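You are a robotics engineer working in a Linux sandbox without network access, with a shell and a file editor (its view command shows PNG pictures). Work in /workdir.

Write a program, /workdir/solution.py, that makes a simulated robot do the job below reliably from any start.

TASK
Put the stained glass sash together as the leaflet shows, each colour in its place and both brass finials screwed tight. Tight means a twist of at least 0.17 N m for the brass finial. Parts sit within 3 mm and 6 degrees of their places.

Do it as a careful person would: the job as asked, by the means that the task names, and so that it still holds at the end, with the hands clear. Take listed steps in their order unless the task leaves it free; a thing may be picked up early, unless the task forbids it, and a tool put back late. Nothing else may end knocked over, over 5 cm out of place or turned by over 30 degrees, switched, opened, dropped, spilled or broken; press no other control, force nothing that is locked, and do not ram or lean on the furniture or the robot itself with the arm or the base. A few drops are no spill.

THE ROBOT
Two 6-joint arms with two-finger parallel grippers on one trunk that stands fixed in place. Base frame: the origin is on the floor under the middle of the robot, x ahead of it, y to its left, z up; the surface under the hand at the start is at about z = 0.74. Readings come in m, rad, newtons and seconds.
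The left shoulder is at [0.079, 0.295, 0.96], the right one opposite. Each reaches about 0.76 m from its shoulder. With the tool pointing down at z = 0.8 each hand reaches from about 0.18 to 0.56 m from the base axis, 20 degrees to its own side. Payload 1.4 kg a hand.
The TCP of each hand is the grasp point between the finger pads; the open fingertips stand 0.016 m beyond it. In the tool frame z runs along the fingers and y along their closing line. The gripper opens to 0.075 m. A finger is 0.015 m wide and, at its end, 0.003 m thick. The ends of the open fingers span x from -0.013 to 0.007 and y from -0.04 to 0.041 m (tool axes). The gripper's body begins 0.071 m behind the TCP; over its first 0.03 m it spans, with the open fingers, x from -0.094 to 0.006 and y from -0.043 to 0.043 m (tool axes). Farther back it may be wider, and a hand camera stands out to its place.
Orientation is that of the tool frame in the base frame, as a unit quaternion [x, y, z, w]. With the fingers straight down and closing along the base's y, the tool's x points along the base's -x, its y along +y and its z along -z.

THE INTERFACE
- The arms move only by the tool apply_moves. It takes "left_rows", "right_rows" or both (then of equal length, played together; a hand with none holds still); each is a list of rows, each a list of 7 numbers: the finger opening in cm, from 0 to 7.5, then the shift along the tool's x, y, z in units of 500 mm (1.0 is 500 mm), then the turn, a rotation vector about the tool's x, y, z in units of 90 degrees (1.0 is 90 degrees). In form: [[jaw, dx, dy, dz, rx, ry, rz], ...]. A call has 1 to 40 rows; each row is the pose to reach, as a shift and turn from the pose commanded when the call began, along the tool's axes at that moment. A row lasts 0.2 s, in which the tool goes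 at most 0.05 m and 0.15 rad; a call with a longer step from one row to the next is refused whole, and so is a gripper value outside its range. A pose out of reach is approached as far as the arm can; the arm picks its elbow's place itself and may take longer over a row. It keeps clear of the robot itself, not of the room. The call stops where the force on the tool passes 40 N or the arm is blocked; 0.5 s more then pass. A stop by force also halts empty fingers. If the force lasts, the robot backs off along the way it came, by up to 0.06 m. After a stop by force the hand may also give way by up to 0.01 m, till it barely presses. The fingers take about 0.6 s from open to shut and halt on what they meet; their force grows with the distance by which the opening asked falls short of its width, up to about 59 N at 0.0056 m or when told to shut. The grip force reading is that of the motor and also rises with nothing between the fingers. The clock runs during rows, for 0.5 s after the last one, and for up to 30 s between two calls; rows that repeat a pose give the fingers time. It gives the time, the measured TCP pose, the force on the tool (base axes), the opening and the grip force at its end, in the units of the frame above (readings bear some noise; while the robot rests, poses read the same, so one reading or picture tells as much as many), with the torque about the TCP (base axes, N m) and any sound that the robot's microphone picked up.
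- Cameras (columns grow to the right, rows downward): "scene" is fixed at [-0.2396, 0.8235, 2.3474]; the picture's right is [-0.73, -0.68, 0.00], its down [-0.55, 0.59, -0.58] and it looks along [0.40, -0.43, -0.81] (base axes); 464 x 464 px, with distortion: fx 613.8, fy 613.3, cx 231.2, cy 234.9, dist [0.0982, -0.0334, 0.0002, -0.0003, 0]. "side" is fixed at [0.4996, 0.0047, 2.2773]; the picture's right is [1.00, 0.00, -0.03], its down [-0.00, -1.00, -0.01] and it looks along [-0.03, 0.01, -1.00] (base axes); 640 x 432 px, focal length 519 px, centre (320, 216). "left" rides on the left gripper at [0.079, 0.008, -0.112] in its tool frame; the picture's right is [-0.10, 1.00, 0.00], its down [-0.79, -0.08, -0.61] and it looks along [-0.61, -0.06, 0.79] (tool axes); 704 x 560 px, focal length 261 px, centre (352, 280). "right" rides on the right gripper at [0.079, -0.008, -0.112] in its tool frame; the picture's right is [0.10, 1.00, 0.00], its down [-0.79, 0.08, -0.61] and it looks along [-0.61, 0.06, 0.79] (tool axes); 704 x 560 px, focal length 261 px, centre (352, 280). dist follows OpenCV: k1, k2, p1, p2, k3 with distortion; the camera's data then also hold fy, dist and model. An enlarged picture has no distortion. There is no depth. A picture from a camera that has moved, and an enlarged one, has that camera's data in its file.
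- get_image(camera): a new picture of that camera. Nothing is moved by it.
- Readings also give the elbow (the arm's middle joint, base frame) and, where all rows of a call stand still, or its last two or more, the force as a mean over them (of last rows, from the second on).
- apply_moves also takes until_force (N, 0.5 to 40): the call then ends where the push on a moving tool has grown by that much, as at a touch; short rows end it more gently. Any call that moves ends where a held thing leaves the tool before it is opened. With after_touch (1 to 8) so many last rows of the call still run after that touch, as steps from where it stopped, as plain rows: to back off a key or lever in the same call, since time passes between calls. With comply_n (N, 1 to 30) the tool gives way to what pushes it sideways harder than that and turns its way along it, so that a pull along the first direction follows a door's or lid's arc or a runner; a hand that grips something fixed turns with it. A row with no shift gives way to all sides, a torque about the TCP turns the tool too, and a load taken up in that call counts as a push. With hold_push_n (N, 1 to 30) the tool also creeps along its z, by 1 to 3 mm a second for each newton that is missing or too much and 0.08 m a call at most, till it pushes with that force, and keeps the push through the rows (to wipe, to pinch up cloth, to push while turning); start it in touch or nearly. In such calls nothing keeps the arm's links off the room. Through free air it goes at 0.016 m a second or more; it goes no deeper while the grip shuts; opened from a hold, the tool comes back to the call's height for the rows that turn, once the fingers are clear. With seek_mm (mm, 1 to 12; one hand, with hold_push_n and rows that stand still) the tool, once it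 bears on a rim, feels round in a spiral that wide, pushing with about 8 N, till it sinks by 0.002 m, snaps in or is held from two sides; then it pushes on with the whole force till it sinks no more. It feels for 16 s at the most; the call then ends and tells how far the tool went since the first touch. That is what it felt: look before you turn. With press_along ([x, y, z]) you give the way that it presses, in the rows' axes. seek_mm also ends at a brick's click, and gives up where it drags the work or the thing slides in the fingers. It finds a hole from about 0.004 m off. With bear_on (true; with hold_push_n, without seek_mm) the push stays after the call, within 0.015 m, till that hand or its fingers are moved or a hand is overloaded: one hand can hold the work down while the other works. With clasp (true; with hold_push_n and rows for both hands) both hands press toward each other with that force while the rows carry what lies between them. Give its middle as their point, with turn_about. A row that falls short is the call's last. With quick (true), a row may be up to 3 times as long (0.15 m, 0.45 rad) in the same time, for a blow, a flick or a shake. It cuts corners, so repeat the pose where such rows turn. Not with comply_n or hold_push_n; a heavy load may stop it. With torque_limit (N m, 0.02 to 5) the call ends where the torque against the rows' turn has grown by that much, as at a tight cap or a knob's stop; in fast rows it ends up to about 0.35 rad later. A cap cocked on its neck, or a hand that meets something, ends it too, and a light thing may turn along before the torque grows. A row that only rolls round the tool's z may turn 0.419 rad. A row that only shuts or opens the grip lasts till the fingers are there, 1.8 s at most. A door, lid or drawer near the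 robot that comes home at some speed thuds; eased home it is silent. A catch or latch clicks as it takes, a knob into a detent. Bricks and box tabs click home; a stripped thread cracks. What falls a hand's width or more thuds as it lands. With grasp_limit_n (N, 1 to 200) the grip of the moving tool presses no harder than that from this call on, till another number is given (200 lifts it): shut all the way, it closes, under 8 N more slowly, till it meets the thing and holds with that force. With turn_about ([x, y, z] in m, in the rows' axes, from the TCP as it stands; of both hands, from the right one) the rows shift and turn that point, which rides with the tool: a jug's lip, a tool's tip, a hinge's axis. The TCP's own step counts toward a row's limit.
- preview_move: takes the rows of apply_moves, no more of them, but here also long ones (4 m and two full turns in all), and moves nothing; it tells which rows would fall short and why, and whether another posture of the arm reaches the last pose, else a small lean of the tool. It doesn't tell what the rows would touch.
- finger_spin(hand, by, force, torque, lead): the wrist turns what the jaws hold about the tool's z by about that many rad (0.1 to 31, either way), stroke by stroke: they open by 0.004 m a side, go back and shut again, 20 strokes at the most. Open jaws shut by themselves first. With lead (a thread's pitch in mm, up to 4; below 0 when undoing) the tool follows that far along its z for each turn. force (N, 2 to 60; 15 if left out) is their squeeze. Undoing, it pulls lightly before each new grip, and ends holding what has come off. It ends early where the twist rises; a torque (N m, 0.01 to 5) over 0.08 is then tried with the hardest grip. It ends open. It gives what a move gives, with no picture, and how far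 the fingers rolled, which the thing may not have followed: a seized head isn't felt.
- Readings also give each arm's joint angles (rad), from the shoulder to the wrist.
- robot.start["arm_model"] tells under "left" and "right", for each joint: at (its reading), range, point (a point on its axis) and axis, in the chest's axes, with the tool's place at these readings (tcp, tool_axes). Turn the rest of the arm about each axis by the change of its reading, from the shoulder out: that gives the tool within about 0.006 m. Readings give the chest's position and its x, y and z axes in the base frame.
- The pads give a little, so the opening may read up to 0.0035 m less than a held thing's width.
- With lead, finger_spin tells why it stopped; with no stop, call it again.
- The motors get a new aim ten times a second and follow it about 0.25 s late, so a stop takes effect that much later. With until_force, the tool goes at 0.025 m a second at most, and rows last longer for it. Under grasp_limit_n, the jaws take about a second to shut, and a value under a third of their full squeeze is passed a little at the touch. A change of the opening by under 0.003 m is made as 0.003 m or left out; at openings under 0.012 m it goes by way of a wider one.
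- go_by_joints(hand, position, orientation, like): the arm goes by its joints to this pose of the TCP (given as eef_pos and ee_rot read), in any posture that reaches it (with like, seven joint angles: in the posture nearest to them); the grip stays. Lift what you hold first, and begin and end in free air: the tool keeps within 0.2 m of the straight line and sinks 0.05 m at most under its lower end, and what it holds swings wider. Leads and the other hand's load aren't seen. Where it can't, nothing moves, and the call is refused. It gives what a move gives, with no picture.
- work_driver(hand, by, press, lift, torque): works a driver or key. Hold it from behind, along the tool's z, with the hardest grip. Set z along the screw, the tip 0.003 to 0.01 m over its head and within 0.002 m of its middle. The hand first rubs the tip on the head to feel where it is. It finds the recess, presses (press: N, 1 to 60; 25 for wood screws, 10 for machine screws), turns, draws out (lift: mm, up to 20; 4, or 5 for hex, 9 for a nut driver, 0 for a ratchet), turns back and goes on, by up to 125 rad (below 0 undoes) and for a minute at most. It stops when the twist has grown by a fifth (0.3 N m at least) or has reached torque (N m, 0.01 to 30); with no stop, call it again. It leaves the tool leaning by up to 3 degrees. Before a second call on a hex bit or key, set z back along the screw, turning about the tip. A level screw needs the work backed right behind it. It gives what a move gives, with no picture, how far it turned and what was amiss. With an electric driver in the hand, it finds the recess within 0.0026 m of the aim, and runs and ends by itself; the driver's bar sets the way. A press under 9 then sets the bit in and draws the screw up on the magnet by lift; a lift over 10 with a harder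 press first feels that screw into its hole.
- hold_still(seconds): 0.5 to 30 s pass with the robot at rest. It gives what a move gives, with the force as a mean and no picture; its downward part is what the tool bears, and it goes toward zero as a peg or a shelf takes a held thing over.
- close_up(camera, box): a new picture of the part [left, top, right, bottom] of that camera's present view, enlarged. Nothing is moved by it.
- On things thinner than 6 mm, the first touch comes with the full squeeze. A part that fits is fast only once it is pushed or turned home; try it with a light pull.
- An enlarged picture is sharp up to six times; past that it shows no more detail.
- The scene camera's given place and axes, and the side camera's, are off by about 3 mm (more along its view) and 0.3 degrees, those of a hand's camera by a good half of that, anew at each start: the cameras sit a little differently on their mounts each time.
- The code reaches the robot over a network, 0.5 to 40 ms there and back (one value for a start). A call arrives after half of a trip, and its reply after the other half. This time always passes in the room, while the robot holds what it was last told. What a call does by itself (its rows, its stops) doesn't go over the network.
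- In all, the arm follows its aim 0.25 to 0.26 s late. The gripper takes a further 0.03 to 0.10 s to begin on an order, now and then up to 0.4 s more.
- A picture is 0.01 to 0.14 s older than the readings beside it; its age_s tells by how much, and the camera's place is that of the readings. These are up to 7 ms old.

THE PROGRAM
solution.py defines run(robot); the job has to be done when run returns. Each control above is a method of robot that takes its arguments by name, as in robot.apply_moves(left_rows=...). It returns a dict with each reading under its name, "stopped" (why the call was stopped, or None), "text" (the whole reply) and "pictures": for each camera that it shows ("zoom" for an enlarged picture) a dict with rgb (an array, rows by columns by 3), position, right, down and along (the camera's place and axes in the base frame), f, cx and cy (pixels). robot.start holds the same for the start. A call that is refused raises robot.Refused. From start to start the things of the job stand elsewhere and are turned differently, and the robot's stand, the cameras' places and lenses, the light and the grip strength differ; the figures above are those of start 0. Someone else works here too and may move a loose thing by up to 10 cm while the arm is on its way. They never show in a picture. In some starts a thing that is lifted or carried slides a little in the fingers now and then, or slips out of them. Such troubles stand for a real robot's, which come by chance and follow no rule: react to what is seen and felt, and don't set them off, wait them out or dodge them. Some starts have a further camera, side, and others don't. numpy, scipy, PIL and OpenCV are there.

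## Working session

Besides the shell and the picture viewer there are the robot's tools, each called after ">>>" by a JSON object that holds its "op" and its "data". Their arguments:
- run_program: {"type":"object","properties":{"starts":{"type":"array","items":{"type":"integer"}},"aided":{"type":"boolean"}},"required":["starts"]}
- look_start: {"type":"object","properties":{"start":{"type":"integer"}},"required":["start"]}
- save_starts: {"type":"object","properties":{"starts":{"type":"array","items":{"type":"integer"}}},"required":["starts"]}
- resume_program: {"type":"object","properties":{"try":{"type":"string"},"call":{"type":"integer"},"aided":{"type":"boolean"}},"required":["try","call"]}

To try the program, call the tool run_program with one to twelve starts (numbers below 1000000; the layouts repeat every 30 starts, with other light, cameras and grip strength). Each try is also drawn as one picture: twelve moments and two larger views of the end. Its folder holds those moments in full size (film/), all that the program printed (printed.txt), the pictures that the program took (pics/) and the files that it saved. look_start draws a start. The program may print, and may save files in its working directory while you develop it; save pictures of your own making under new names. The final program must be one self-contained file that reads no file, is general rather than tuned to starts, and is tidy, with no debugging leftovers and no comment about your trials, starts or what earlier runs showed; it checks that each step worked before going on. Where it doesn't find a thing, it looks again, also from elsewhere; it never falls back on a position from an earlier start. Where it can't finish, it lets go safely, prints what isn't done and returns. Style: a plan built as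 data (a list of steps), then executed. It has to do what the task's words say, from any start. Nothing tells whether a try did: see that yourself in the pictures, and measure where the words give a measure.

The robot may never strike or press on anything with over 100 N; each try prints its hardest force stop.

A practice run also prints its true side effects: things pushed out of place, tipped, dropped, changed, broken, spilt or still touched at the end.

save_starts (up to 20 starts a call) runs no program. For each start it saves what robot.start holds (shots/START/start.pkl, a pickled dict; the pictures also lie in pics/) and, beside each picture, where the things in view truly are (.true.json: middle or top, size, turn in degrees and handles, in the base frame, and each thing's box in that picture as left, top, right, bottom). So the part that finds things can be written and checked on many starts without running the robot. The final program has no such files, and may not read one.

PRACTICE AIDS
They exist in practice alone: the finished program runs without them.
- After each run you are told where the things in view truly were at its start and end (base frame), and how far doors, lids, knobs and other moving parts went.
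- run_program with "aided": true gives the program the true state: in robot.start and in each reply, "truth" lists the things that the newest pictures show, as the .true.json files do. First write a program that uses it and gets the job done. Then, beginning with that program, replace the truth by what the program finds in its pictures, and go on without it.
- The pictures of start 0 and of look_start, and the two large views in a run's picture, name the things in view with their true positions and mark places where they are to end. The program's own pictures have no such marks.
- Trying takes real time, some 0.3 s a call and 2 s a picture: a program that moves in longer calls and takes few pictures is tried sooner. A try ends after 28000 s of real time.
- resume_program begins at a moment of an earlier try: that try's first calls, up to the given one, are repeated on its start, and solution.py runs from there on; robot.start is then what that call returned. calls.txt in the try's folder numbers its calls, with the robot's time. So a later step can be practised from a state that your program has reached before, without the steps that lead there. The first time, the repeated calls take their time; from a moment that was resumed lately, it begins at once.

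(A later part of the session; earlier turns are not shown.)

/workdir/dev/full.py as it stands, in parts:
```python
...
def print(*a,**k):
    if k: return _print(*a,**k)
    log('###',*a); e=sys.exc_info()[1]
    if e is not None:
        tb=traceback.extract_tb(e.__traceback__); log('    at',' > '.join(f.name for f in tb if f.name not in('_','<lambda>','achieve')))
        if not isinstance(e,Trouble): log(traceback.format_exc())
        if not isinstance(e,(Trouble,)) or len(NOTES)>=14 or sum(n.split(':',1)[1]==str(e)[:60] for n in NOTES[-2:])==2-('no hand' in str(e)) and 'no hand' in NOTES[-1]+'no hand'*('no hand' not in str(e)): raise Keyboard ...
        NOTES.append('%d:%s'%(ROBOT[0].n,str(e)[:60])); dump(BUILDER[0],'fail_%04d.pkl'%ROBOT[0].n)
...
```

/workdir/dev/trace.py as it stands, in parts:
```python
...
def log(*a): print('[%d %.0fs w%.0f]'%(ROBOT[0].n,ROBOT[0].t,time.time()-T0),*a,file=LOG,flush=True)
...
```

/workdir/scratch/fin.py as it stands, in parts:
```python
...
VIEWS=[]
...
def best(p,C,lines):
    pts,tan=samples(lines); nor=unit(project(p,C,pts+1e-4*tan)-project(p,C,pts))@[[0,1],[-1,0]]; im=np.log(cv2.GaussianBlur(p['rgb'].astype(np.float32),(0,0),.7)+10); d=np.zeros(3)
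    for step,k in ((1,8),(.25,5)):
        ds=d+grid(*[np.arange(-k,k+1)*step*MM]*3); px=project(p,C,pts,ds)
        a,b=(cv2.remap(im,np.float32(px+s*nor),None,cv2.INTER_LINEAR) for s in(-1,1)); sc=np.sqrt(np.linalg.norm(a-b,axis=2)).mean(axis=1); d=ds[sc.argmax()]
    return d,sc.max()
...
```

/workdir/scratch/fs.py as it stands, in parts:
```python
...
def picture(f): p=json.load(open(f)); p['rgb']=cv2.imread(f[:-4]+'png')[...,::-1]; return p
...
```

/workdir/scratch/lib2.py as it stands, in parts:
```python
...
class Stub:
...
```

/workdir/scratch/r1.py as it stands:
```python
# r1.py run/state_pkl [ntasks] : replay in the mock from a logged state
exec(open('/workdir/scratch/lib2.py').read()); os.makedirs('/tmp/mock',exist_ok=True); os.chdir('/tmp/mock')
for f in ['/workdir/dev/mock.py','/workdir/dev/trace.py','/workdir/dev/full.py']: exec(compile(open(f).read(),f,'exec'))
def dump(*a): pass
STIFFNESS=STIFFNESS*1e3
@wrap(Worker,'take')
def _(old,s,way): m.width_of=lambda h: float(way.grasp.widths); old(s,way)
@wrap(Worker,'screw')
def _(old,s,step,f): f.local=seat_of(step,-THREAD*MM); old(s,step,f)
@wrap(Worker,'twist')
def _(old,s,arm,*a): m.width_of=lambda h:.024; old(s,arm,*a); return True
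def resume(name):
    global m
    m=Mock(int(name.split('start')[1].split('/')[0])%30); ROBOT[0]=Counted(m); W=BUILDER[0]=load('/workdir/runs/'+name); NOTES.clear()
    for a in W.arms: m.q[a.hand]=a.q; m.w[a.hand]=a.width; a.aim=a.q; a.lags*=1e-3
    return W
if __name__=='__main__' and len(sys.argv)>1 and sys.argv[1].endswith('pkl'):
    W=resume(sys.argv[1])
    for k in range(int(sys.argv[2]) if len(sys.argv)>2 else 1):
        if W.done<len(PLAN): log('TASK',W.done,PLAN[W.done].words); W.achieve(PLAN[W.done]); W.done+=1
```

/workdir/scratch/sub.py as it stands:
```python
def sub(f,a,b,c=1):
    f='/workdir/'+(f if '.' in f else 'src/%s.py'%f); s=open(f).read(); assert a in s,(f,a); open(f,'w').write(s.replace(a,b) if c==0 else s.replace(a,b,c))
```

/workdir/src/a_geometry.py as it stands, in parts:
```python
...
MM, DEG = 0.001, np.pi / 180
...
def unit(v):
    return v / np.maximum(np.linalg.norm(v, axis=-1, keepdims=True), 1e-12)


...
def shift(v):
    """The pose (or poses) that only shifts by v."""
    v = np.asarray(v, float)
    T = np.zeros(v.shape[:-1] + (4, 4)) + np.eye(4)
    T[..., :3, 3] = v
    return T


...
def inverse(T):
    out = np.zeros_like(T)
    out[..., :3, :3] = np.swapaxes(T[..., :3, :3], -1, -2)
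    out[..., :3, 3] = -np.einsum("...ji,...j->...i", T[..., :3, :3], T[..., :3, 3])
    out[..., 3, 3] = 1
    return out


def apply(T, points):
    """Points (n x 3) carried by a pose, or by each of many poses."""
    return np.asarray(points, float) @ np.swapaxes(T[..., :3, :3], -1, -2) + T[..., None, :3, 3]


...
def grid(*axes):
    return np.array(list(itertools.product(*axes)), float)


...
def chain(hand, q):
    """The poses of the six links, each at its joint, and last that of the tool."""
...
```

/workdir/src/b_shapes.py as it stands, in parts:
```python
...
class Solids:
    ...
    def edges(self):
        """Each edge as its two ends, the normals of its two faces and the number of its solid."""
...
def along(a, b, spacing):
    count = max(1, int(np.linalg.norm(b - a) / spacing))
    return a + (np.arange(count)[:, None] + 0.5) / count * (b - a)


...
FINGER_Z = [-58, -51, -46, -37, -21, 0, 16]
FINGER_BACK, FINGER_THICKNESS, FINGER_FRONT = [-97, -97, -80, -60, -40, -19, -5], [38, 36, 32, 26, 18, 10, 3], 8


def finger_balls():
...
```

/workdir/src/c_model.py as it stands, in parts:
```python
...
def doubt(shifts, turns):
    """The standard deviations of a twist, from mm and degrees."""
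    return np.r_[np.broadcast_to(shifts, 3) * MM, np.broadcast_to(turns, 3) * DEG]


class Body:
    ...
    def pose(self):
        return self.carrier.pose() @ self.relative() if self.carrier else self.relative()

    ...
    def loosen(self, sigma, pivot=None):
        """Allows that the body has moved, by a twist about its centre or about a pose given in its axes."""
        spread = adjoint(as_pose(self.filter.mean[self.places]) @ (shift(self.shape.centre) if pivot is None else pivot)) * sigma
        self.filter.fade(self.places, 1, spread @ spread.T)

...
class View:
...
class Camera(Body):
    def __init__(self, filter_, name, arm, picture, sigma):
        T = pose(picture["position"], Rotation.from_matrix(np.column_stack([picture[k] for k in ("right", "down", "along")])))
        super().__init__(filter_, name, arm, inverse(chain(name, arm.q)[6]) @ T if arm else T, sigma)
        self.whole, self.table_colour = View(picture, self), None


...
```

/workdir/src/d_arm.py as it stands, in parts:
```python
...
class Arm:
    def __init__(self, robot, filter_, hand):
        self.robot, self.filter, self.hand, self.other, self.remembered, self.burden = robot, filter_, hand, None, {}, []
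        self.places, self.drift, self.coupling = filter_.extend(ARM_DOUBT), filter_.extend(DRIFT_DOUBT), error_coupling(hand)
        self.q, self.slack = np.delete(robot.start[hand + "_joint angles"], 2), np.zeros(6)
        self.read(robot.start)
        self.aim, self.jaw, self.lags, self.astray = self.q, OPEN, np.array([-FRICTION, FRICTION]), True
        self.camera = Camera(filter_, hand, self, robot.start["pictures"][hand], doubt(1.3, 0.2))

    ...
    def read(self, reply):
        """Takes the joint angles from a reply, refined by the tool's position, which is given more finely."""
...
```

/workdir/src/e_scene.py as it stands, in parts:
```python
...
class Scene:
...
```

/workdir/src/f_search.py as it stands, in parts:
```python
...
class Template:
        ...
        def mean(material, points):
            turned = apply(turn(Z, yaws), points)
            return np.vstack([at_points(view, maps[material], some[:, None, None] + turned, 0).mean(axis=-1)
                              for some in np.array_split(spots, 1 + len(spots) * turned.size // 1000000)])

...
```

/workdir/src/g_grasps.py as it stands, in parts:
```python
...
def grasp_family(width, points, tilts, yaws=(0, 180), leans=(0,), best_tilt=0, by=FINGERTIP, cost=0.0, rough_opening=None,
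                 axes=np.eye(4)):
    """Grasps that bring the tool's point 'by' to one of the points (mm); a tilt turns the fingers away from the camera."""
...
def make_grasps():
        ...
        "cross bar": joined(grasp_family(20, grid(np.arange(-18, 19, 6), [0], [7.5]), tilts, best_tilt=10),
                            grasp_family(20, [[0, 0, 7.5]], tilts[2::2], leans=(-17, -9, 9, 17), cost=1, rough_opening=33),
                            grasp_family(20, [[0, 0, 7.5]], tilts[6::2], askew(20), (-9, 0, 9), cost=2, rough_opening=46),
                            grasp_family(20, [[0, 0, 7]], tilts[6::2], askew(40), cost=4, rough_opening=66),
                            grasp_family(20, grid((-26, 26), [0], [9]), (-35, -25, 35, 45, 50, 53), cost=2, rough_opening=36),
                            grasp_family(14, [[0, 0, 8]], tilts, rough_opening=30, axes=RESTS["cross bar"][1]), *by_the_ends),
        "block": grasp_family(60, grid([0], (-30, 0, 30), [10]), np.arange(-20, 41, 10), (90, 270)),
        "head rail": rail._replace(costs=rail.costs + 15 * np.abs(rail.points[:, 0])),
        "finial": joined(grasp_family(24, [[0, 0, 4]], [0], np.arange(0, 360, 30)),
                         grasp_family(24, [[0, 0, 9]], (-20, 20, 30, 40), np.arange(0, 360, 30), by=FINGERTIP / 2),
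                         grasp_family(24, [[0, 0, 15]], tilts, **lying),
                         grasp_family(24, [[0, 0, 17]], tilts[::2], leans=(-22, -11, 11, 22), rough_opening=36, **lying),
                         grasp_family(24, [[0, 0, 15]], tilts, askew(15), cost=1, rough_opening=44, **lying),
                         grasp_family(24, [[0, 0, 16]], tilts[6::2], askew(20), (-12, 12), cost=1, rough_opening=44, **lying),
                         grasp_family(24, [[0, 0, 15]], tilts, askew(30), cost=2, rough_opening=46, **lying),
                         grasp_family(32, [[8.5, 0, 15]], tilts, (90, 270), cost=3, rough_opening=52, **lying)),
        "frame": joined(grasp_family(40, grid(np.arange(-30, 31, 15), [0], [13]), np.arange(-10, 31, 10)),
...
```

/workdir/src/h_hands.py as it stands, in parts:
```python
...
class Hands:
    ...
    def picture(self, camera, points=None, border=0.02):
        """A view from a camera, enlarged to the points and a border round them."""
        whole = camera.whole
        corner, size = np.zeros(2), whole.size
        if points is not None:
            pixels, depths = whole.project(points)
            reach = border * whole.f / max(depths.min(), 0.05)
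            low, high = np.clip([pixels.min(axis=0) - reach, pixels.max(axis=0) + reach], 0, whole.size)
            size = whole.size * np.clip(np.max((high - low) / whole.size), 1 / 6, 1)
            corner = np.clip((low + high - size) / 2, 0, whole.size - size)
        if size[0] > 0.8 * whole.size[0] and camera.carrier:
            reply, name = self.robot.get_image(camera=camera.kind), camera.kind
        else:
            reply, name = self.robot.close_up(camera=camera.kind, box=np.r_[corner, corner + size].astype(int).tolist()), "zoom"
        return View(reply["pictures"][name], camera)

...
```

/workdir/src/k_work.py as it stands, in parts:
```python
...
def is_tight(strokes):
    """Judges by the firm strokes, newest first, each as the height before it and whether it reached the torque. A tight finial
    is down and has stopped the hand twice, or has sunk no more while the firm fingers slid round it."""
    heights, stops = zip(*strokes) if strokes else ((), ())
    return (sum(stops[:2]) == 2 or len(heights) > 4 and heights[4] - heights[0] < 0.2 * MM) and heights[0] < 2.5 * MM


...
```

```bash
cd /workdir; export OMP_NUM_THREADS=1; python - <<'E'
exec(open('/workdir/scratch/sub.py').read())
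sub('b_shapes','''[38, 36, 32, 26, 18, 10, 3], 8
''','''[38, 36, 32, 26, 18, 10, 3], 8
OPEN_FINGER_OUTLINE = np.array([[-30, 38.4, -11], [-5, 37.6, 16.3], [7, 37.3, 12.7], [7, 39.4, 12.7], [7, 44.35, -13.7], [7, 49.1, -25]]) * MM
''')
sub('c_model','''    def __init__(self, filter_, name, arm, picture, sigma):
        T = pose(picture["position"], Rotation.from_matrix(np.column_stack([picture[k] for k in ("right", "down", "along")])))
        super().__init__(filter_, name, arm, inverse(chain(name, arm.q)[6]) @ T if arm else T, sigma)
        self.whole, self.table_colour = View(picture, self), None
''','''    """The camera of a hand. How it sits on its mount shows in where the open fingers lie in its first picture."""

    def __init__(self, arm, picture):
        self.whole, self.table_colour = View(picture, self), None
        T = pose(picture["position"], Rotation.from_matrix(np.column_stack([picture[k] for k in ("right", "down", "along")])))
        given = inverse(chain(arm.hand, arm.q)[6]) @ T
        super().__init__(arm.filter, arm.hand, arm, given @ shift(self.mounting_error(given)), np.zeros(6))
        self.loosen(doubt([0.25, 0.3, 0.7], 0.2), shift(inverse(self.local)[:3, 3]))

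    def mounting_error(self, given):
        """The shift of the camera at which the outline of the fingers lies on the sharpest edges."""
        view, error = self.whole, np.zeros(3)
        outline = np.vstack([along(a, b, 1 * MM) for a, b in zip(OPEN_FINGER_OUTLINE, OPEN_FINGER_OUTLINE[1:])])
        image = np.log(cv2.GaussianBlur(view.rgb.astype(np.float32), (0, 0), 0.7) + 10)
        for steps in np.array([[0.5, 0.5, 1], [0.1, 0.1, 0.2]]) * MM:
            errors = error + steps * grid(*[np.arange(-10, 11)] * 3)
            points = apply(inverse(given), [outline, outline * [1, -1, 1]]) - errors[:, None, None]
            pixels = points[..., :2] / points[..., 2:] * view.f + view.middle
            normals = unit(np.gradient(pixels, axis=2)) @ [[0, 1], [-1, 0]]
            inside, outside = (cv2.remap(image, np.float32(pixels + s * normals).reshape(len(errors), -1, 2), None, cv2.INTER_LINEAR) for s in (-1, 1))
            error = errors[np.sqrt(np.linalg.norm(inside - outside, axis=2)).mean(axis=1).argmax()]
        return error
''')
sub('d_arm','Camera(filter_, hand, self, robot.start["pictures"][hand], doubt(1.3, 0.2))','Camera(self, robot.start["pictures"][hand])')
sub('h_hands','if size[0] > 0.8 * whole.size[0] and camera.carrier:','if size[0] > 0.8 * whole.size[0]:')
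sub('g_grasps','grasp_family(24, [[0, 0, 4]], [0], np.arange(0, 360, 30))','grasp_family(24, [[0, 0, 5.5]], [0], np.arange(0, 360, 30))')
sub('k_work','''    is down and has stopped the hand twice, or has sunk no more while the firm fingers slid round it."""
    heights, stops = zip(*strokes) if strokes else ((), ())
    return (sum(stops[:2]) == 2 or len(heights) > 4 and heights[4] - heights[0] < 0.2 * MM) and heights[0] < 2.5 * MM
''','''    lies on the head rail and has stopped the hand twice, or has sunk no more in five strokes."""
    heights, stops = zip(*strokes) if strokes else ((), ())
    return sum(stops[:2]) == 2 and heights[0] < 0.25 * MM or len(heights) > 4 and heights[0] < 2.5 * MM and heights[4] - heights[0] < 0.2 * MM
''')
E
grep -n "Camera(" src/*.py scratch/lib*.py dev/devlib.py dev/mock.py; cat scratch/lib2.py; sh dev/build.sh dev/trace.py dev/full.py; cat > scratch/fin5.py <<'E'
exec(open('/workdir/scratch/fin.py').read().split("if __name__")[0])
L=[[(-30,38.4,-11),(-5,37.6,16.3),(7,37.3,12.7),(7,39.4,12.7),(7,44.35,-13.74),(7,49.1,-25)]]
out=[]; t=time.time()
for n in range(30):
    sc=Scene(Stub(n))
    for arm,(n_,h,p,C,w) in zip(sc.arms,VIEWS[2*n:]):
        out.append(np.r_[(inverse(C)@arm.camera.local)[:3,3],best(p,C,L)[0]]/MM)
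out=np.array(out); print(out.mean(0).round(2),out.std(0).round(2),np.abs(out[:,:3]-out[:,3:]).max(0),(out[:,:3]-out[:,3:]).std(0),time.time()-t)
E
python scratch/fin5.py
```

```text
src/c_model.py:99:class Camera(Body):
src/d_arm.py:57:        self.camera = Camera(self, robot.start["pictures"][hand])
import glob
for f in sorted(glob.glob('/workdir/src/[a-y]_*.py'))+['/workdir/dev/devlib.py']: exec(compile(open(f).read(),f,'exec'))
class Stub:
    def __init__(s,n): s.start=pickle.load(open(f'/workdir/shots/{n}/start.pkl','rb'))
def things(n): return [t for f in glob.glob(f'/workdir/shots/{n}/pics/*.true.json') for t in json.load(open(f))['things']]
[-0.12  0.02 -0.04 -0.08  0.01 -0.01] [0.87 1.15 2.8  0.88 1.16 2.77] [0.48 0.48 0.63] [0.16 0.16 0.23] 20.686610221862793
```

```bash
cd /workdir; cat scratch/st.py; cat scratch/sts.sh; grep -h "###" runs/03[0235]_*/log.txt | sed 's/^\[[^]]*\] ### //; s/Couldn.t .* yet: //' | sort | uniq -c | sort -rn | head -40
```

```text
# st.py mode seeds : planner stress test in the mock. mode: r (real layout seed%30) | s (synthetic), + d (drop small) p (drop pane) u (drop upright)
import sys; MODE,SEEDS=sys.argv[1],sys.argv[2:]; sys.argv=sys.argv[:1]
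exec(open('/workdir/scratch/r1.py').read()); os.makedirs('/workdir/scratch/st',exist_ok=True)
CAL=np.load('/workdir/scratch/calib.npy'); LAY=[]
for n in range(30):
    sc=Scene(Stub(n)); from_truth(sc,things(n)); LAY.append(sc)
def flat(kind,T): return apply(T,SHAPES[kind].skin)[:,:2]
def reach(T): return min(np.linalg.norm(T[:2,3]-arm_base(h)[:2]) for h in SIDE)
def survey(s):
    rg=np.random.default_rng(SEED); sc=s.scene; from_truth(sc,things(SEED%30))
    if 's' in MODE:
        loose=sorted([b for b in sc.bodies if not b.carrier],key=lambda b:['frame','rack','block','head rail','cross bar','finial'].index(b.kind))
        while True:
            placed=[]
            for b in loose:
                for _ in range(60):
                    c=[o for o in LAY[rg.integers(30)].all(b.kind) if b.kind!='rack' or o.pose()[1,3]*b.pose()[1,3]>0]; T=c[rg.integers(len(c))].pose()
                    small=b.kind in('cross bar','finial'); T=shift([*T[:2,3]+rg.normal(0,.02 if small else .008,2),0])@turn(Z,rg.uniform(-3.2,3.2) if small else rg.normal(0,.06))@shift([*-T[:2,3],0])@T
                    p=flat(b.kind,T)
                    if reach(T)<.69 and p[:,0].min()>.21 and all(cdist(p,o).min()>.018 and (b.kind=='frame' or np.linalg.norm(p.mean(0)-o.mean(0))>.05) for o in placed): placed.append(p); b.local=T; break
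                else: break
            else: break
    for a,c in zip(s.arms,CAL[rg.integers(len(CAL),size=2),[0,1]]): sc.filter.mean[a.places]=c
    sc.table=ConvexHull(grid((.19,1.0),(-.68,.68))).equations
    s.missing=[]; s.frame=s.planner.frame=sc.all('frame')[0]
    for a in s.arms: s.travel(a,REST)
    s.rg=rg; s.todrop=None
    if 'd' in MODE: s.todrop=(rg.choice(['finial','cross bar','head rail']),rg.integers(2))
    if 'p' in MODE: s.todrop=('pane',rg.integers(6))
    if 'u' in MODE: s.todrop=('upright',rg.integers(2))
PLAN[0]=PLAN[0]._replace(action=survey)
@wrap(Hands,'travel')
def _(old,s,arm,goal,**k):
    b=s.scene.held(arm); q0=arm.q; old(s,arm,goal,**k)
    if b and getattr(s,'todrop',None) and s.todrop[0] in b.kind:
        if s.todrop[1]: s.todrop=(s.todrop[0],s.todrop[1]-1); return
        s.todrop=None; rg=s.rg; rests=RESTS[b.kind]; st=s.scene.poses([b])
        for i in range(500):
            P=(arm.links(q0+rg.uniform(0,.8)*(arm.q-q0))[6]@b.relative())[:2,3]+rg.normal(0,.02+i*3e-4,2)
            T=at_rest(b.kind,shift([*P,0])@turn(Z,rg.uniform(-3.2,3.2))@rests[rg.integers(len(rests)) if rg.uniform()<.6 else 0])
            if gaps(apply(T,b.shape.skin)[None],0,st)[0]>.001 and flat(b.kind,T)[:,0].min()>.2: break
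        b.put(None,T); b.jog(1,1); s.whereabouts.pop(b); arm.burden=[]; arm.grip(.03); log('DROPPED',b,xy(T),T[2,:3]); raise Trouble('dropped '+b.kind)
def dump(obj,name):
    if name.startswith('fail'): Pk(open('/workdir/scratch/st/%s%d_fail%d.pkl'%(MODE,SEED,len(NOTES)),'wb')).dump(obj)
    elif obj.done==1: Pk(open('/workdir/scratch/st/%s%d_start.pkl'%(MODE,SEED),'wb')).dump(obj)
ATTEMPTS=4; _p=_print
for SEED in (s for a in SEEDS for s in (range(*map(int,a.split(':'))) if ':' in a else [int(a)])):
    LOG=open('/workdir/scratch/st/%s%d.log'%(MODE,SEED),'w'); m=Mock(SEED%30); NOTES.clear(); t=time.process_time(); _print=lambda *a,**k: k and _p(*a,**k); run(m)
    _p(MODE,SEED,'OK' if BUILDER[0].done==len(PLAN) else 'FAIL@%d'%BUILDER[0].done,m.calls,'%.0fs'%(time.process_time()-t),[n.split(':',1)[-1][:45] for n in NOTES[:3]],flush=True)
cat $* | sort -k1,1 -k2,2n | awk '$3!="OK" || ($6!="[]" && !($6~/dropped/ && $0!~/,/)) {print; next} {n++; t+=$5} END {print n" clean, mean cpu",t/(n+1e-9)}' | cut -c1-190 | tail -25
     15 the finial isn't where it was.
     15 the cross bar isn't where it was.
      9 the head rail isn't where it was.
      8 the frame isn't where it was.
      4 not found: cross bar.
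      3 the finial doesn't go in.
      3 the fingers didn't close on the finial.
      3 the cross bar doesn't sit in its place.
      3 not found: finial.
      2 the left hand was stopped: stopped in row 1 (left hand): the held thing left the tool; the commanded pose is now the measured one.
      2 the green pane doesn't go in.
      2 no hand can bring a red pane to its seat.
      2 no hand can bring a cross bar to its seat.
      2 list index out of range.
      1 there is no free way for the frame.
      1 the yellow pane doesn't go in.
      1 the right hand was stopped: stopped in row 6 (right hand): the held thing left the tool; the commanded pose is now the measured one.
      1 the right hand was stopped: stopped in row 5 (right hand): the held thing left the tool; the commanded pose is now the measured one.
      1 the right hand was stopped: stopped in row 4 (right hand): the held thing left the tool; the commanded pose is now the measured one.
      1 the right hand was stopped: stopped in row 10 (right hand): the arm was blocked; the commanded pose is now the measured one.
      1 the right hand can't reach that far.
      1 the left hand was stopped: stopped in row 7 (left hand): the held thing left the tool; the commanded pose is now the measured one.
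      1 the left hand was stopped: stopped in row 4 (left hand): the held thing left the tool; the commanded pose is now the measured one.
      1 the left hand was stopped: stopped in row 12 (left hand): the held thing left the tool; the commanded pose is now the measured one.
```

```bash
cd /workdir; for s in 300 302 307 309 314 315 325; do echo "== $s"; grep -A1 "###" runs/035_start$s/log.txt | grep -v '^--' | cut -c1-190; done
```

```text
== 300
[557 885s w1731] ### Couldn't set in the yellow pane at -87.4 mm yet: the right hand was stopped: stopped in row 6 (right hand): the held thing left the tool; the commanded pose is now the m
[557 885s w1731]     at install > transfer > extract > trace > follow > send
== 302
[45 83s w329] ### Couldn't bring the frame and the parts in reach yet: the right hand can't reach that far.
[45 83s w329]     at prepare > carry > take > glide > trace
== 307
[717 1198s w2314] ### Couldn't put on the finial at 136 mm yet: the finial isn't where it was.
[717 1198s w2314]     at install > fetch > prepare > carry > set_down > locate
== 309
[124 199s w445] ### Couldn't bring the frame and the parts in reach yet: there is no free way for the frame.
[124 199s w445]     at prepare > carry
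== 314
[619 1057s w2267] ### Couldn't set in the yellow pane at -87.4 mm yet: the yellow pane doesn't go in.
[619 1057s w2267]     at install > transfer > insert
== 315
[365 570s w1048] ### Couldn't set in the cross bar at -87.4 mm yet: the cross bar isn't where it was.
[365 570s w1048]     at install > transfer > take > locate
== 325
[569 953s w1869] ### Couldn't set in the head rail at 0 mm yet: the right hand was stopped: stopped in row 5 (right hand): the held thing left the tool; the commanded pose is now the measure
[569 953s w1869]     at install > transfer > insert > travel > follow > send
[587 978s w1903] ### Couldn't set in the head rail at 0 mm yet: the right hand was stopped: stopped in row 4 (right hand): the held thing left the tool; the commanded pose is now the measure
[587 978s w1903]     at install > transfer > insert > travel > follow > send
[969 1540s w2941] ### Couldn't put on the finial at 136 mm yet: the finial doesn't go in.
[969 1540s w2941]     at install > transfer > insert
[991 1576s w2979] ### Couldn't put on the finial at 136 mm yet: the left hand was stopped: stopped in row 1 (left hand): the held thing left the tool; the commanded pose is now the measured 
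[991 1576s w2979]     at install > transfer > insert > travel > follow > send
```

```bash
cd /workdir; cat scratch/lg.sh; awk -F'[][ ]' '$2>=540 && $2<=625' runs/035_start314/log.txt | grep -v settle | cut -c1-260 | head -50
```

```text
#!/bin/sh
# usage: lg.sh run [from] [to]
grep -v -e '^  File' -e '^    [a-zA-Z~^]' -e '^     ' -e 'joints allow a turn.*]$' /workdir/runs/$1*/log.txt | cut -c1-${W:-230} | awk -F'[][ ]' -v a=${2:-0} -v b=${3:-99999} '{n=($2+0>0)?$2+0:n} n>=a && n<=b'
[546 912s w1887]   look rl yellow pane 0.44/0.44/0.44/0.44/0.44/0.44/0.22/0.22 d[ 0.2  0.   0.4 -0.   0.  -0. ]; frame 0.49/0.49/0.46/0.49/0.49/0.48/0.48/0.48 d[ 0.2 -0.9  0.  -0.   0.  -0.5]
[548 923s w1910]   enter False (1.4 -0.8 66.8) (0.2 1.3 68.1) (0.0 0.3 67.8) (0.4 0.2 67.3) (0.9 0.7 65.7) (0.3 -0.0 65.2) (1.4 -0.1 65.0) P(0.7 1.1 64.9) P(0.8 1.5 64.7) [-0.6 -0.4 -0.1]
[551 925s w1926]   look rl yellow pane 0.59/0.60/0.61/0.60/0.60/0.60/0.09/0.23 d[-0.3 -0.  -0.3  0.   0.1  0. ]; frame 0.47/0.47/0.47/0.47/0.47/0.47/0.43/0.43 d[-0.6  0.6 -0.  -0.  -0.   0.4]
[560 940s w1961]   look rl yellow pane 0.60/0.60/0.60/0.60/0.60/0.60/0.25/0.23 d[ 0.  -0.  -0.1  0.  -0.  -0. ]; frame 0.48/0.48/0.48/0.48/0.48/0.47/0.44/0.44 d[-0.   0.1 -0.   0.  -0.   0.1]
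[562 950s w1980]   enter False (0.3 -0.7 67.8) (0.3 -0.8 68.2) (-0.8 0.6 67.8) (-0.9 0.6 67.8) (-1.0 0.7 66.0) (-1.0 0.7 65.9) (-1.1 0.8 65.4) P(-0.9 0.7 66.2) P(-1.0 1.0 65.6) [-0.  -0.3  0.1]
[565 952s w1994]   look rl yellow pane 0.60/0.60/0.60/0.60/0.60/0.60/0.07/0.22 d[-0.   0.   0.2  0.  -0.2  0. ]; frame 0.45/0.45/0.45/0.45/0.45/0.45/0.42/0.43 d[ 0.1 -0.   0.   0.  -0.   0. ]
[574 967s w2028]   look rl yellow pane 0.60/0.60/0.60/0.60/0.60/0.60/0.25/0.24 d[ 0.2 -0.  -0.2 -0.  -0.   0. ]; frame 0.47/0.47/0.47/0.47/0.47/0.47/0.43/0.42 d[-0.  -0.1  0.   0.  -0.  -0. ]
[576 977s w2050]   enter False (0.6 1.0 66.7) (-0.0 1.1 66.3) (-0.3 1.0 69.5) (-0.4 1.5 69.0) (-1.0 0.5 65.5) (-1.1 0.4 65.8) (-1.0 0.4 65.7) P(-1.9 0.4 65.5) P(-2.0 0.4 65.3) [-0.5  0.1 -0.2]
[579 978s w2064]   look rl yellow pane 0.61/0.60/0.61/0.60/0.60/0.61/0.10/0.22 d[-0.  -0.  -0.   0.  -0.1  0. ]; frame 0.47/0.47/0.47/0.47/0.47/0.47/0.41/0.41 d[-0. -0.  0. -0.  0. -0.]
[586 991s w2094]   look rl yellow pane 0.60/0.60/0.60/0.60/0.60/0.60/0.22/0.22 d[ 0.2 -0.   0.1 -0.  -0.1 -0.1]; frame 0.42/0.42/0.42/0.41/0.42/0.42/0.37/0.38 d[-0.1  0.   0.   0.  -0.   0. ]
[588 1002s w2119]   enter False (0.4 -1.7 69.8) (-0.3 -0.5 68.1) (-0.4 0.4 66.3) (-0.2 1.0 65.4) (-0.7 0.7 65.3) P(-1.1 0.8 65.9) P(-0.9 0.7 65.5) [-0.1  0.1 -0.1]
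[591 1003s w2132]   look rl yellow pane 0.62/0.62/0.62/0.62/0.62/0.62/0.09/0.20 d[ 0.1  0.  -0.   0.  -0.2  0. ]; frame 0.42/0.42/0.41/0.42/0.42/0.42/0.36/0.37 d[-0.1 -0.1  0.   0.   0.  -0. ]
[600 1018s w2166]   look rl yellow pane 0.44/0.44/0.43/0.44/0.44/0.44/0.23/0.23 d[ 0.3  0.   0.6 -0.   0.  -0. ]; frame 0.38/0.38/0.38/0.37/0.38/0.38/0.38/0.37 d[ 0.3 -0.8  0.  -0.   0.  -0.5]
[602 1029s w2190]   enter False (1.7 0.5 68.6) (0.9 1.0 67.9) (0.7 -0.3 68.5) (1.6 -0.1 68.3) (1.9 0.3 65.9) (1.4 0.4 65.6) (2.1 0.1 65.2) P(1.6 1.6 65.3) P(1.7 1.8 64.9) [-0.1 -0.3  0.1]
[605 1030s w2203]   look rl yellow pane 0.51/0.52/0.54/0.53/0.53/0.53/0.08/0.22 d[-0.1 -0.  -0.2  0.   0.   0.1]; frame 0.39/0.39/0.42/0.39/0.39/0.41/0.38/0.38 d[-0.2  0.6  0.  -0.   0.   0.3]
[614 1045s w2231]   look rl yellow pane 0.53/0.53/0.54/0.53/0.53/0.53/0.17/0.22 d[ 0.3  0.1  0.2  0.  -0.2 -0. ]; frame 0.42/0.43/0.43/0.43/0.43/0.43/0.40/0.38 d[-0.1 -0.1 -0.   0.  -0.   0. ]
[616 1056s w2254]   enter False (-1.8 0.1 68.5) (-1.6 0.5 68.4) (-2.3 0.5 67.9) (-1.6 0.3 67.8) (-1.3 0.0 65.4) (-1.3 -0.0 65.4) (-1.2 0.0 65.0) P(-2.1 -0.1 65.5) P(-2.1 -0.3 65.1) [-0.3  0.4  0.2]
[619 1057s w2267]   look rl yellow pane 0.55/0.56/0.54/0.56/0.56/0.56/0.09/0.10 d[ 0.1 -0.  -0.   0.  -0.2  0.1]; frame 0.39/0.39/0.39/0.39/0.39/0.39/0.38/0.35 d[ 0. -0.  0. -0. -0. -0.]
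[619 1057s w2267] ### Couldn't set in the yellow pane at -87.4 mm yet: the yellow pane doesn't go in.
[619 1057s w2267]     at install > transfer > insert
```

```bash
cd /workdir; awk -F'[][ ]' '$2>=555 && $2<=625' runs/035_start325/log.txt | grep -v settle | cut -c1-200 | head -40; echo ...; awk -F'[][ ]' '$2>=850 && $2<=1030' runs/035_start325/log.txt | grep -v settle | cut -c1-220 | head -64
```

```text
[559 932s w1846]   look rl yellow pane 0.71 d[ 0.4  0.5  0.4 -0.3 -0.1  0. ]
[559 932s w1846] TASK 13 set in the head rail at 0 mm
[559 932s w1846] take head rail right hand grasp [   1.   -0.   22. -179.    0.   16.]  at [ 47.9 -46.   75. ]
[562 944s w1859]   look r head rail 0.65 d[-0.2  0.7 -0.  -0.  -0.  -0.1]
[564 946s w1861]   look r head rail 0.67 d[-0.2 -0.1 -0.   0.  -0.  -0. ]
[567 950s w1864]   width 29.6 force 50
[569 953s w1869]    ! apply_moves stopped in row 5 (right hand): the held thing left the tool; the commanded pose is now the measured one
[569 953s w1869] ### Couldn't set in the head rail at 0 mm yet: the right hand was stopped: stopped in row 5 (right hand): the held thing left the tool; the commanded pose is now the measured one.
[569 953s w1869]     at install > transfer > insert > travel > follow > send
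[575 961s w1879]   LOST lr head rail 0.00/0.00/0.01/0.07 d[0. 0. 0. 0. 0. 0.]
[577 966s w1887]  overview left hand 0.66 ['head rail']
[578 966s w1891]   prove head rail True [ 50. -40.] 71 [ 493.44 -412.72  750.  ] [0. 0. 1.]
[578 966s w1891] take head rail right hand grasp [   1.   -0.   22. -179.    0.   16.]  at [ 49.3 -41.3  75. ]
[580 970s w1893]   look r head rail 0.67 d[ 0.3  0.2 -0.  -0.  -0.  -0.3]
[582 971s w1895]   look r head rail 0.71 d[ 0.1  0.3 -0.  -0.  -0.  -0. ]
[585 975s w1898]   width 29.6 force 50
[587 978s w1903]    ! apply_moves stopped in row 4 (right hand): the held thing left the tool; the commanded pose is now the measured one
[587 978s w1903] ### Couldn't set in the head rail at 0 mm yet: the right hand was stopped: stopped in row 4 (right hand): the held thing left the tool; the commanded pose is now the measured one.
[587 978s w1903]     at install > transfer > insert > travel > follow > send
[593 986s w1912]   LOST lr head rail 0.02/0.02/0.02/0.19 d[ 0.  0. -0.  0.  0.  0.]
[595 992s w1919]  overview left hand 0.65 ['head rail']
[596 992s w1923]   prove head rail True [ 51. -38.] 69 [ 505.21 -384.47  750.  ] [-0.  0.  1.]
[596 992s w1923] take head rail right hand grasp [  16.   -0.   22. -179.    0.   16.]  at [ 50.5 -38.4  75. ]
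[598 995s w1925]   look r head rail 0.71 d[ 0.5  1.1 -0.  -0.  -0.  -0.3]
[600 997s w1927]   look r head rail 0.70 d[ 0.3  0.1 -0.   0.  -0.  -0.1]
[602 1000s w1930]   width 29.6 force 50
[607 1008s w1945]   look rl head rail 0.65 d[-0.3  0.1  0.4 -0.2  0.1  0.1]; frame 0.66 d[-0.1  0.3  0.  -0.   0.   0.1]
[615 1014s w1956]   look rl head rail 0.56 d[ 0.1 -0.  -0.4  0.1  0.  -0. ]; frame 0.60 d[-0.3  0.3 -0.  -0.   0.  -0. ]
...
[852 1441s w2763]   look lr finial 0.45 d[0.1 0.  0.  0.  0.1 0. ]; frame 0.48 d[-0.  0.  0.  0. -0. -0.]
[861 1451s w2778]   enter False (-1.4 -3.5 11.4) (-0.3 0.2 10.5) (0.2 -2.1 11.3) (-0.9 -3.4 12.9) (-0.1 -2.6 12.4) (-0.3 -3.1 9.3) (0.6 -0.3 5.1) (-0.3 -2.1 5.9) (0.3 -2.5 5.4) [-0.2 -0.1 -0. ]
[864 1452s w2783]   look lr finial 0.46 d[-0.1  0.  -0.   0.  -0.   0. ]; frame 0.47 d[-0.1 -0.  -0.   0.   0.   0.1]
[872 1459s w2793]   look lr finial 0.43 d[ 0.1  0.   0.   0.  -0.   0. ]; frame 0.50 d[ 0.1 -0.1 -0.   0.   0.   0. ]
[877 1463s w2803]   look lr finial 0.51 d[-0.1  0.  -0.   0.  -0.  -0. ]; frame 0.38 d[-0.1  0.  -0.   0.   0.   0. ]
[879 1466s w2810]   enter False (0.9 -3.8 14.3) (-0.1 -3.5 14.4) (1.1 -1.1 8.6) (0.9 -3.3 11.3) (-0.4 -2.3 11.3) (-0.4 -2.3 11.2) P(2.9 -4.1 6.2) (1.2 -3.7 6.1) (-1.2 -3.1 6.0) P(-1.0 -3.8 6.1) P(-0.4 -4.1 5.2) [-0.9  0.
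[882 1468s w2814]   look lr finial 0.46 d[-0.  -0.  -0.  -0.   0.1  0. ]; frame 0.50 d[-0.  -0.1  0.   0.   0.  -0. ]
[896 1479s w2828]   look lr finial 0.50 d[ 0.1 -0.   0.   0.  -0.1  0. ]; frame 0.44 d[-0.   0.  -0.   0.  -0.  -0.1]
[898 1482s w2832]   enter False (-1.4 -2.4 12.4) (-1.3 -3.3 12.5) (-1.1 -3.4 12.4) (-0.9 -3.3 12.1) (-0.9 -2.8 11.5) (-0.8 -2.8 10.0) (-0.8 -2.7 10.0) (-1.0 -2.6 8.7) (-1.0 -2.5 8.7) (-1.0 -2.5 7.6) (-1.0 -2.5 7.6) (-1.1
[901 1484s w2838]   look lr finial 0.46 d[ 0.   0.  -0.  -0.   0.2  0. ]; frame 0.50 d[-0.1 -0.   0.   0.  -0.  -0. ]
[912 1492s w2850]   look lr finial 0.50 d[-0.1  0.  -0.  -0.   0.   0. ]; frame 0.37 d[ 0.1  0.  -0.   0.   0.   0. ]
[914 1495s w2857]   enter False (-0.4 -2.5 13.4) (-0.4 -2.6 12.1) (0.3 -2.5 11.6) (-0.5 -1.2 12.2) (0.5 -2.1 11.9) (-1.5 -1.7 9.4) (-0.3 0.6 6.4) (-0.5 -2.3 6.7) (-0.3 -3.6 5.9) P(-0.3 -3.9 6.2) P(0.2 -4.4 5.5) [-1.4 -0.
[917 1497s w2861]   look lr finial 0.45 d[-0.1 -0.   0.  -0.   0.   0. ]; frame 0.52 d[-0.  -0.1  0.  -0.  -0.  -0. ]
[929 1507s w2876]   look lr finial 0.52 d[0.2 0.  0.  0.  0.  0. ]; frame 0.34 d[-0.1 -0.1 -0.  -0.   0.   0. ]
[931 1510s w2883]   enter False (-0.3 -3.9 13.1) (0.5 -3.7 11.7) (-1.1 -1.4 10.7) (1.1 -2.0 9.6) (-0.6 -3.7 10.6) (-0.2 -3.5 9.0) (-0.1 -3.5 8.9) (0.4 -3.5 6.1) (-0.2 -3.1 6.1) (-0.7 -3.2 5.8) P(-0.5 -4.3 6.3) P(0.1 -4.9
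[934 1512s w2888]   look lr finial 0.45 d[-0.2  0.  -0.   0.   0.1  0. ]; frame 0.43 d[-0.2 -0.3  0.  -0.  -0.   0. ]
[947 1522s w2903]   look lr finial 0.48 d[ 0.1 -0.   0.   0.   0.   0. ]; frame 0.42 d[-0.  -0.2  0.  -0.  -0.   0. ]
[949 1525s w2910]   enter False (1.7 -4.0 12.7) (2.1 -3.9 11.0) (-0.0 -1.0 12.3) (1.8 -0.7 11.0) (1.5 -0.7 9.3) (1.3 -1.4 8.5) (1.3 -2.3 7.3) (1.2 -2.3 7.1) (1.2 -2.8 6.0) (1.3 -3.2 6.1) (1.3 -3.4 6.0) P(1.1 -3.4 6.2) P(
[952 1527s w2915]   look lr finial 0.45 d[-0.1 -0.  -0.   0.  -0.1  0. ]; frame 0.44 d[-0.1  0.2  0.  -0.  -0.  -0. ]
[964 1536s w2930]   look lr finial 0.50 d[ 0.2 -0.   0.   0.   0.1 -0. ]; frame 0.33 d[-0.  -0.1 -0.   0.   0.   0.1]
[966 1538s w2936]   enter False (-0.9 -3.2 12.2) (-0.8 -2.6 11.7) (-1.8 -2.1 11.5) (-1.3 -2.6 12.0) (-1.2 -2.6 12.0) (-1.7 -2.2 8.9) (-1.3 -3.4 8.1) (-1.9 -2.4 5.7) (-1.9 -2.4 5.7) (-2.2 -2.9 5.5) P(-2.4 -3.5 6.4) P(-1.9
[969 1540s w2941]   look lr finial 0.47 d[ 0.5 -0.   0.1 -0.   0.2  0.1]; frame 0.51 d[ 0.1 -0.3  0.   0.  -0.  -0. ]
[969 1540s w2941] ### Couldn't put on the finial at 136 mm yet: the finial doesn't go in.
[969 1540s w2941]     at install > transfer > insert
[979 1561s w2965]   look l finial 0.34/0.34/0.32/0.35/0.24/0.13/0.07 d[ 0.  -1.4  3.  -0.2  0.   0. ]
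[979 1561s w2965] take finial left hand grasp [-10.   0.  11.   0. 110.   0.]  at [44.1 20.1 75.2]
[981 1562s w2967]   look l finial 0.33/0.33/0.38/0.33/0.05/0.12/0.08 d[ 0.   0.1 -0.4  0.  -0.  -0. ]
[983 1564s w2969]   look l finial 0.47/0.47/0.47/0.48/0.04/0.10/0.06 d[ 0.   0.   0.6 -0.1  0.   0. ]
[989 1574s w2976]   width 23.8 force 50
[991 1576s w2979]    ! apply_moves stopped in row 1 (left hand): the held thing left the tool; the commanded pose is now the measured one
[991 1576s w2979] ### Couldn't put on the finial at 136 mm yet: the left hand was stopped: stopped in row 1 (left hand): the held thing left the tool; the commanded pose is now the measured one.
[991 1576s w2979]     at install > transfer > insert > travel > follow > send
[997 1584s w2988]   LOST lr finial 0.01/0.03/0.05/0.02/0.01/0.05/0.01 d[ 0.  0. -0.  0.  0.  0.]
[1001 1595s w2996]  overview left hand 0.66 ['finial']
[1003 1595s w3000]   look l finial 0.53/0.53/0.55/0.53/0.16/0.31/0.14 d[0.  1.4 1.3 0.3 0.  0. ]
[1003 1595s w3000]   prove finial True [44. 20.] 53 53 55 53 16 31 14 [453.89 196.03 752.5 ] [-1.  0. -0.]
[1003 1595s w3000] take finial left hand grasp [-10.   0.  11.   0. 110.   0.]  at [45.4 19.6 75.2]
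[1005 1601s w3003]   look l finial 0.48/0.48/0.49/0.47/0.04/0.10/0.08 d[ 0.   0.3 -0.  -0.5  0.  -0. ]
[1007 1603s w3006]   look l finial 0.47/0.47/0.48/0.48/0.08/0.11/0.09 d[ 0.  -0.2 -0.4  0.2  0.   0. ]
[1013 1609s w3009]   width 23.8 force 50
[1018 1619s w3021]   look lr finial 0.52 d[-1.2 -0.1 -0.7  0.  -1.  -0. ]; frame 0.64 d[ 0.3  0.3 -0.   0.  -0.  -0. ]
[1024 1624s w3029]   look lr finial 0.44 d[-0.4  0.   0.  -0.1  0.2 -0. ]; frame 0.56 d[-0.2  0.1  0.  -0.  -0.   0. ]
```

```bash
cd /workdir; awk -F'[][ ]' '$2>=815 && $2<=900' runs/035_start325/log.txt | cut -c1-180 | head -24;  awk -F'[][ ]' '$2>=1018 && $2<=1060' runs/035_start325/log.txt | cut -c1-250 | head -14; sed -n '896,899p' runs/035_start325/calls.txt | cut -c1-400; cat scratch/r1.py
```

```text
[816 1385s w2700]    ! apply_moves stopped in row 4 (right hand): the torque grew by the amount asked; the commanded pose is now the measured one
[817 1386s w2701]   twist 45 True h -0.4 off [ 0.6 -0.3  1.2  0.9]
[818 1388s w2703] TASK 16 put on the finial at 136 mm
[818 1388s w2703] take finial left hand grasp [-10.   0.  11.   0. 110.   0.]  at [42.7 20.3 75.2]
[822 1401s w2714]   look l finial 0.35/0.34/0.37/0.35/0.06/0.10/0.07 d[ 0.  -0.1 -0.2  0.5 -0.   0. ]
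[824 1404s w2717]   look l finial 0.48/0.48/0.49/0.47/0.04/0.09/0.10 d[ 0.  -0.5  0.3  0.1  0.   0. ]
[829 1413s w2723]   settle 4 [-8.6   1.59 -7.24] -> [-8.3  -0.11 -3.96] [0.33 1.11 0.24]
[830 1414s w2724]   width 23.8 force 50
[835 1424s w2736]   look lr finial 0.61 d[-1.3 -0.1 -1.   0.2 -1.2 -0. ]; frame 0.69 d[-0.   0.8 -0.   0.  -0.   0.1]
[839 1431s w2744]   settle 4 [ -5.96  -1.14 -13.22] -> [-1.5   1.12 -3.34] [0.17 0.34 0.03]
[841 1431s w2746]   look lr finial 0.46 d[ 0.1  0.1  0.1  0.1 -0.4  0. ]; frame 0.47 d[-0.1  0.3 -0.   0.  -0.   0. ]
[845 1435s w2751]   settle 4 [-1.41  1.14 -7.68] -> [-3.25  0.37 -3.42] [0.02 0.63 0.01]
[849 1440s w2757]   enter False (-1.2 -2.0 7.3) (0.6 -2.7 8.0) (-1.5 -1.6 10.7) (-0.3 -3.3 12.6) (-0.1 -3.8 13.0) (-1.4 0.8 5.8) (-0.5 -3.7 7.0) (-0.3 -4.9 6.3) [-1.1  0.2 -0. ]
[852 1441s w2763]   look lr finial 0.45 d[0.1 0.  0.  0.  0.1 0. ]; frame 0.48 d[-0.  0.  0.  0. -0. -0.]
[856 1445s w2768]   settle 4 [-2.31 -0.75 -3.39] -> [-3.42  0.94 -3.72] [0.15 1.   0.15]
[861 1451s w2778]   enter False (-1.4 -3.5 11.4) (-0.3 0.2 10.5) (0.2 -2.1 11.3) (-0.9 -3.4 12.9) (-0.1 -2.6 12.4) (-0.3 -3.1 9.3) (0.6 -0.3 5.1) (-0.3 -2.1 5.9) (0.3 -2.5 5.4) [-0
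[864 1452s w2783]   look lr finial 0.46 d[-0.1  0.  -0.   0.  -0.   0. ]; frame 0.47 d[-0.1 -0.  -0.   0.   0.   0.1]
[868 1457s w2789]   settle 4 [-1.24  0.84 -4.48] -> [-3.35 -0.13 -2.06] [-0.15  1.11  0.21]
[872 1459s w2793]   look lr finial 0.43 d[ 0.1  0.   0.   0.  -0.   0. ]; frame 0.50 d[ 0.1 -0.1 -0.   0.   0.   0. ]
[877 1463s w2803]   look lr finial 0.51 d[-0.1  0.  -0.   0.  -0.  -0. ]; frame 0.38 d[-0.1  0.  -0.   0.   0.   0. ]
[879 1466s w2810]   enter False (0.9 -3.8 14.3) (-0.1 -3.5 14.4) (1.1 -1.1 8.6) (0.9 -3.3 11.3) (-0.4 -2.3 11.3) (-0.4 -2.3 11.2) P(2.9 -4.1 6.2) (1.2 -3.7 6.1) (-1.2 -3.1 6.0) P(-
[882 1468s w2814]   look lr finial 0.46 d[-0.  -0.  -0.  -0.   0.1  0. ]; frame 0.50 d[-0.  -0.1  0.   0.   0.  -0. ]
[886 1472s w2819]   settle 4 [-3.14 -1.25 -3.91] -> [-3.32  0.23 -2.9 ] [0.19 0.47 0.01]
[896 1479s w2828]   look lr finial 0.50 d[ 0.1 -0.   0.   0.  -0.1  0. ]; frame 0.44 d[-0.   0.  -0.   0.  -0.  -0.1]
[1018 1619s w3021]   look lr finial 0.52 d[-1.2 -0.1 -0.7  0.  -1.  -0. ]; frame 0.64 d[ 0.3  0.3 -0.   0.  -0.  -0. ]
[1022 1624s w3027]   settle 4 [  0.62  -0.92 -15.6 ] -> [0.68 0.36 1.26] [ 0.09 -0.11  0.11]
[1024 1624s w3029]   look lr finial 0.44 d[-0.4  0.   0.  -0.1  0.2 -0. ]; frame 0.56 d[-0.2  0.1  0.  -0.  -0.   0. ]
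[1028 1628s w3033]   settle 4 [ 0.76 -0.22 -2.46] -> [ 0.31 -0.8   0.37] [-0.14 -0.04 -0.18]
[1032 1631s w3040]   look lr finial 0.40 d[-0.1  0.  -0.  -0.  -0.   0. ]; frame 0.67 d[-0.1  0.5  0.  -0.  -0.   0.1]
[1032 1631s w3040]   enter True (-0.2 -0.5 9.8) (0.5 -0.0 7.6) (-0.5 0.4 11.3) (0.8 0.3 8.8) (-0.9 1.1 4.8) (0.6 0.5 0.7) [ 0.3 -0.3  0.1]
[1032 1631s w3040]   lower True  [ 0.3 -0.3  0.1]
[1037 1635s w3049]   look lr finial 0.46 d[-0.   0.1 -0.3 -0.   0.   0. ]
[1037 1635s w3049] TASK 17 tighten the finial at 136 mm
[1042 1650s w3062]   look lr finial 0.53 d[-0.1  0.   0.1 -0.   0.1  0.1]; frame 0.70 d[ 0.8 -1.  -0.  -0.   0.  -0.1]
[1044 1653s w3064]   settle 1 [-0.25  1.55  0.27] -> [-0.58 -0.36  1.12] [ 0.36 -0.08 -0.28]
[1047 1665s w3092]   twist 25 False h 5.7 off [   3.9    1.     0.6 -160.7]
[1050 1669s w3097]   look lr finial 0.51 d[ 0.1 -0.1 -0.5  0.   0.  -0. ]; frame 0.71 d[-0.4 -0.1  0.  -0.  -0.  -0. ]
[1050 1669s w3097]   settle 0 [-0.54  0.31 -0.87] -> [-0.54  0.31 -0.87] [-0.06  0.08  0.4 ]
896 1479.0 s close_up
897 1480.6 s apply_moves
898 1481.7 s apply_moves
899 1483.5 s apply_moves
# r1.py run/state_pkl [ntasks] : replay in the mock from a logged state
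exec(open('/workdir/scratch/lib2.py').read()); os.makedirs('/tmp/mock',exist_ok=True); os.chdir('/tmp/mock')
for f in ['/workdir/dev/mock.py','/workdir/dev/trace.py','/workdir/dev/full.py']: exec(compile(open(f).read(),f,'exec'))
def dump(*a): pass
STIFFNESS=STIFFNESS*1e3
@wrap(Worker,'take')
def _(old,s,way): m.width_of=lambda h: float(way.grasp.widths); old(s,way)
@wrap(Worker,'screw')
def _(old,s,step,f): f.local=seat_of(step,-THREAD*MM); old(s,step,f)
@wrap(Worker,'twist')
def _(old,s,arm,*a): m.width_of=lambda h:.024; old(s,arm,*a); return True
def resume(name):
    global m
    m=Mock(int(name.split('start')[1].split('/')[0])%30); ROBOT[0]=Counted(m); W=BUILDER[0]=load('/workdir/runs/'+name); NOTES.clear()
    for a in W.arms: m.q[a.hand]=a.q; m.w[a.hand]=a.width; a.aim=a.q; a.lags*=1e-3
    return W
if __name__=='__main__' and len(sys.argv)>1 and sys.argv[1].endswith('pkl'):
    W=resume(sys.argv[1])
    for k in range(int(sys.argv[2]) if len(sys.argv)>2 else 1):
        if W.done<len(PLAN): log('TASK',W.done,PLAN[W.done].words); W.achieve(PLAN[W.done]); W.done+=1
```

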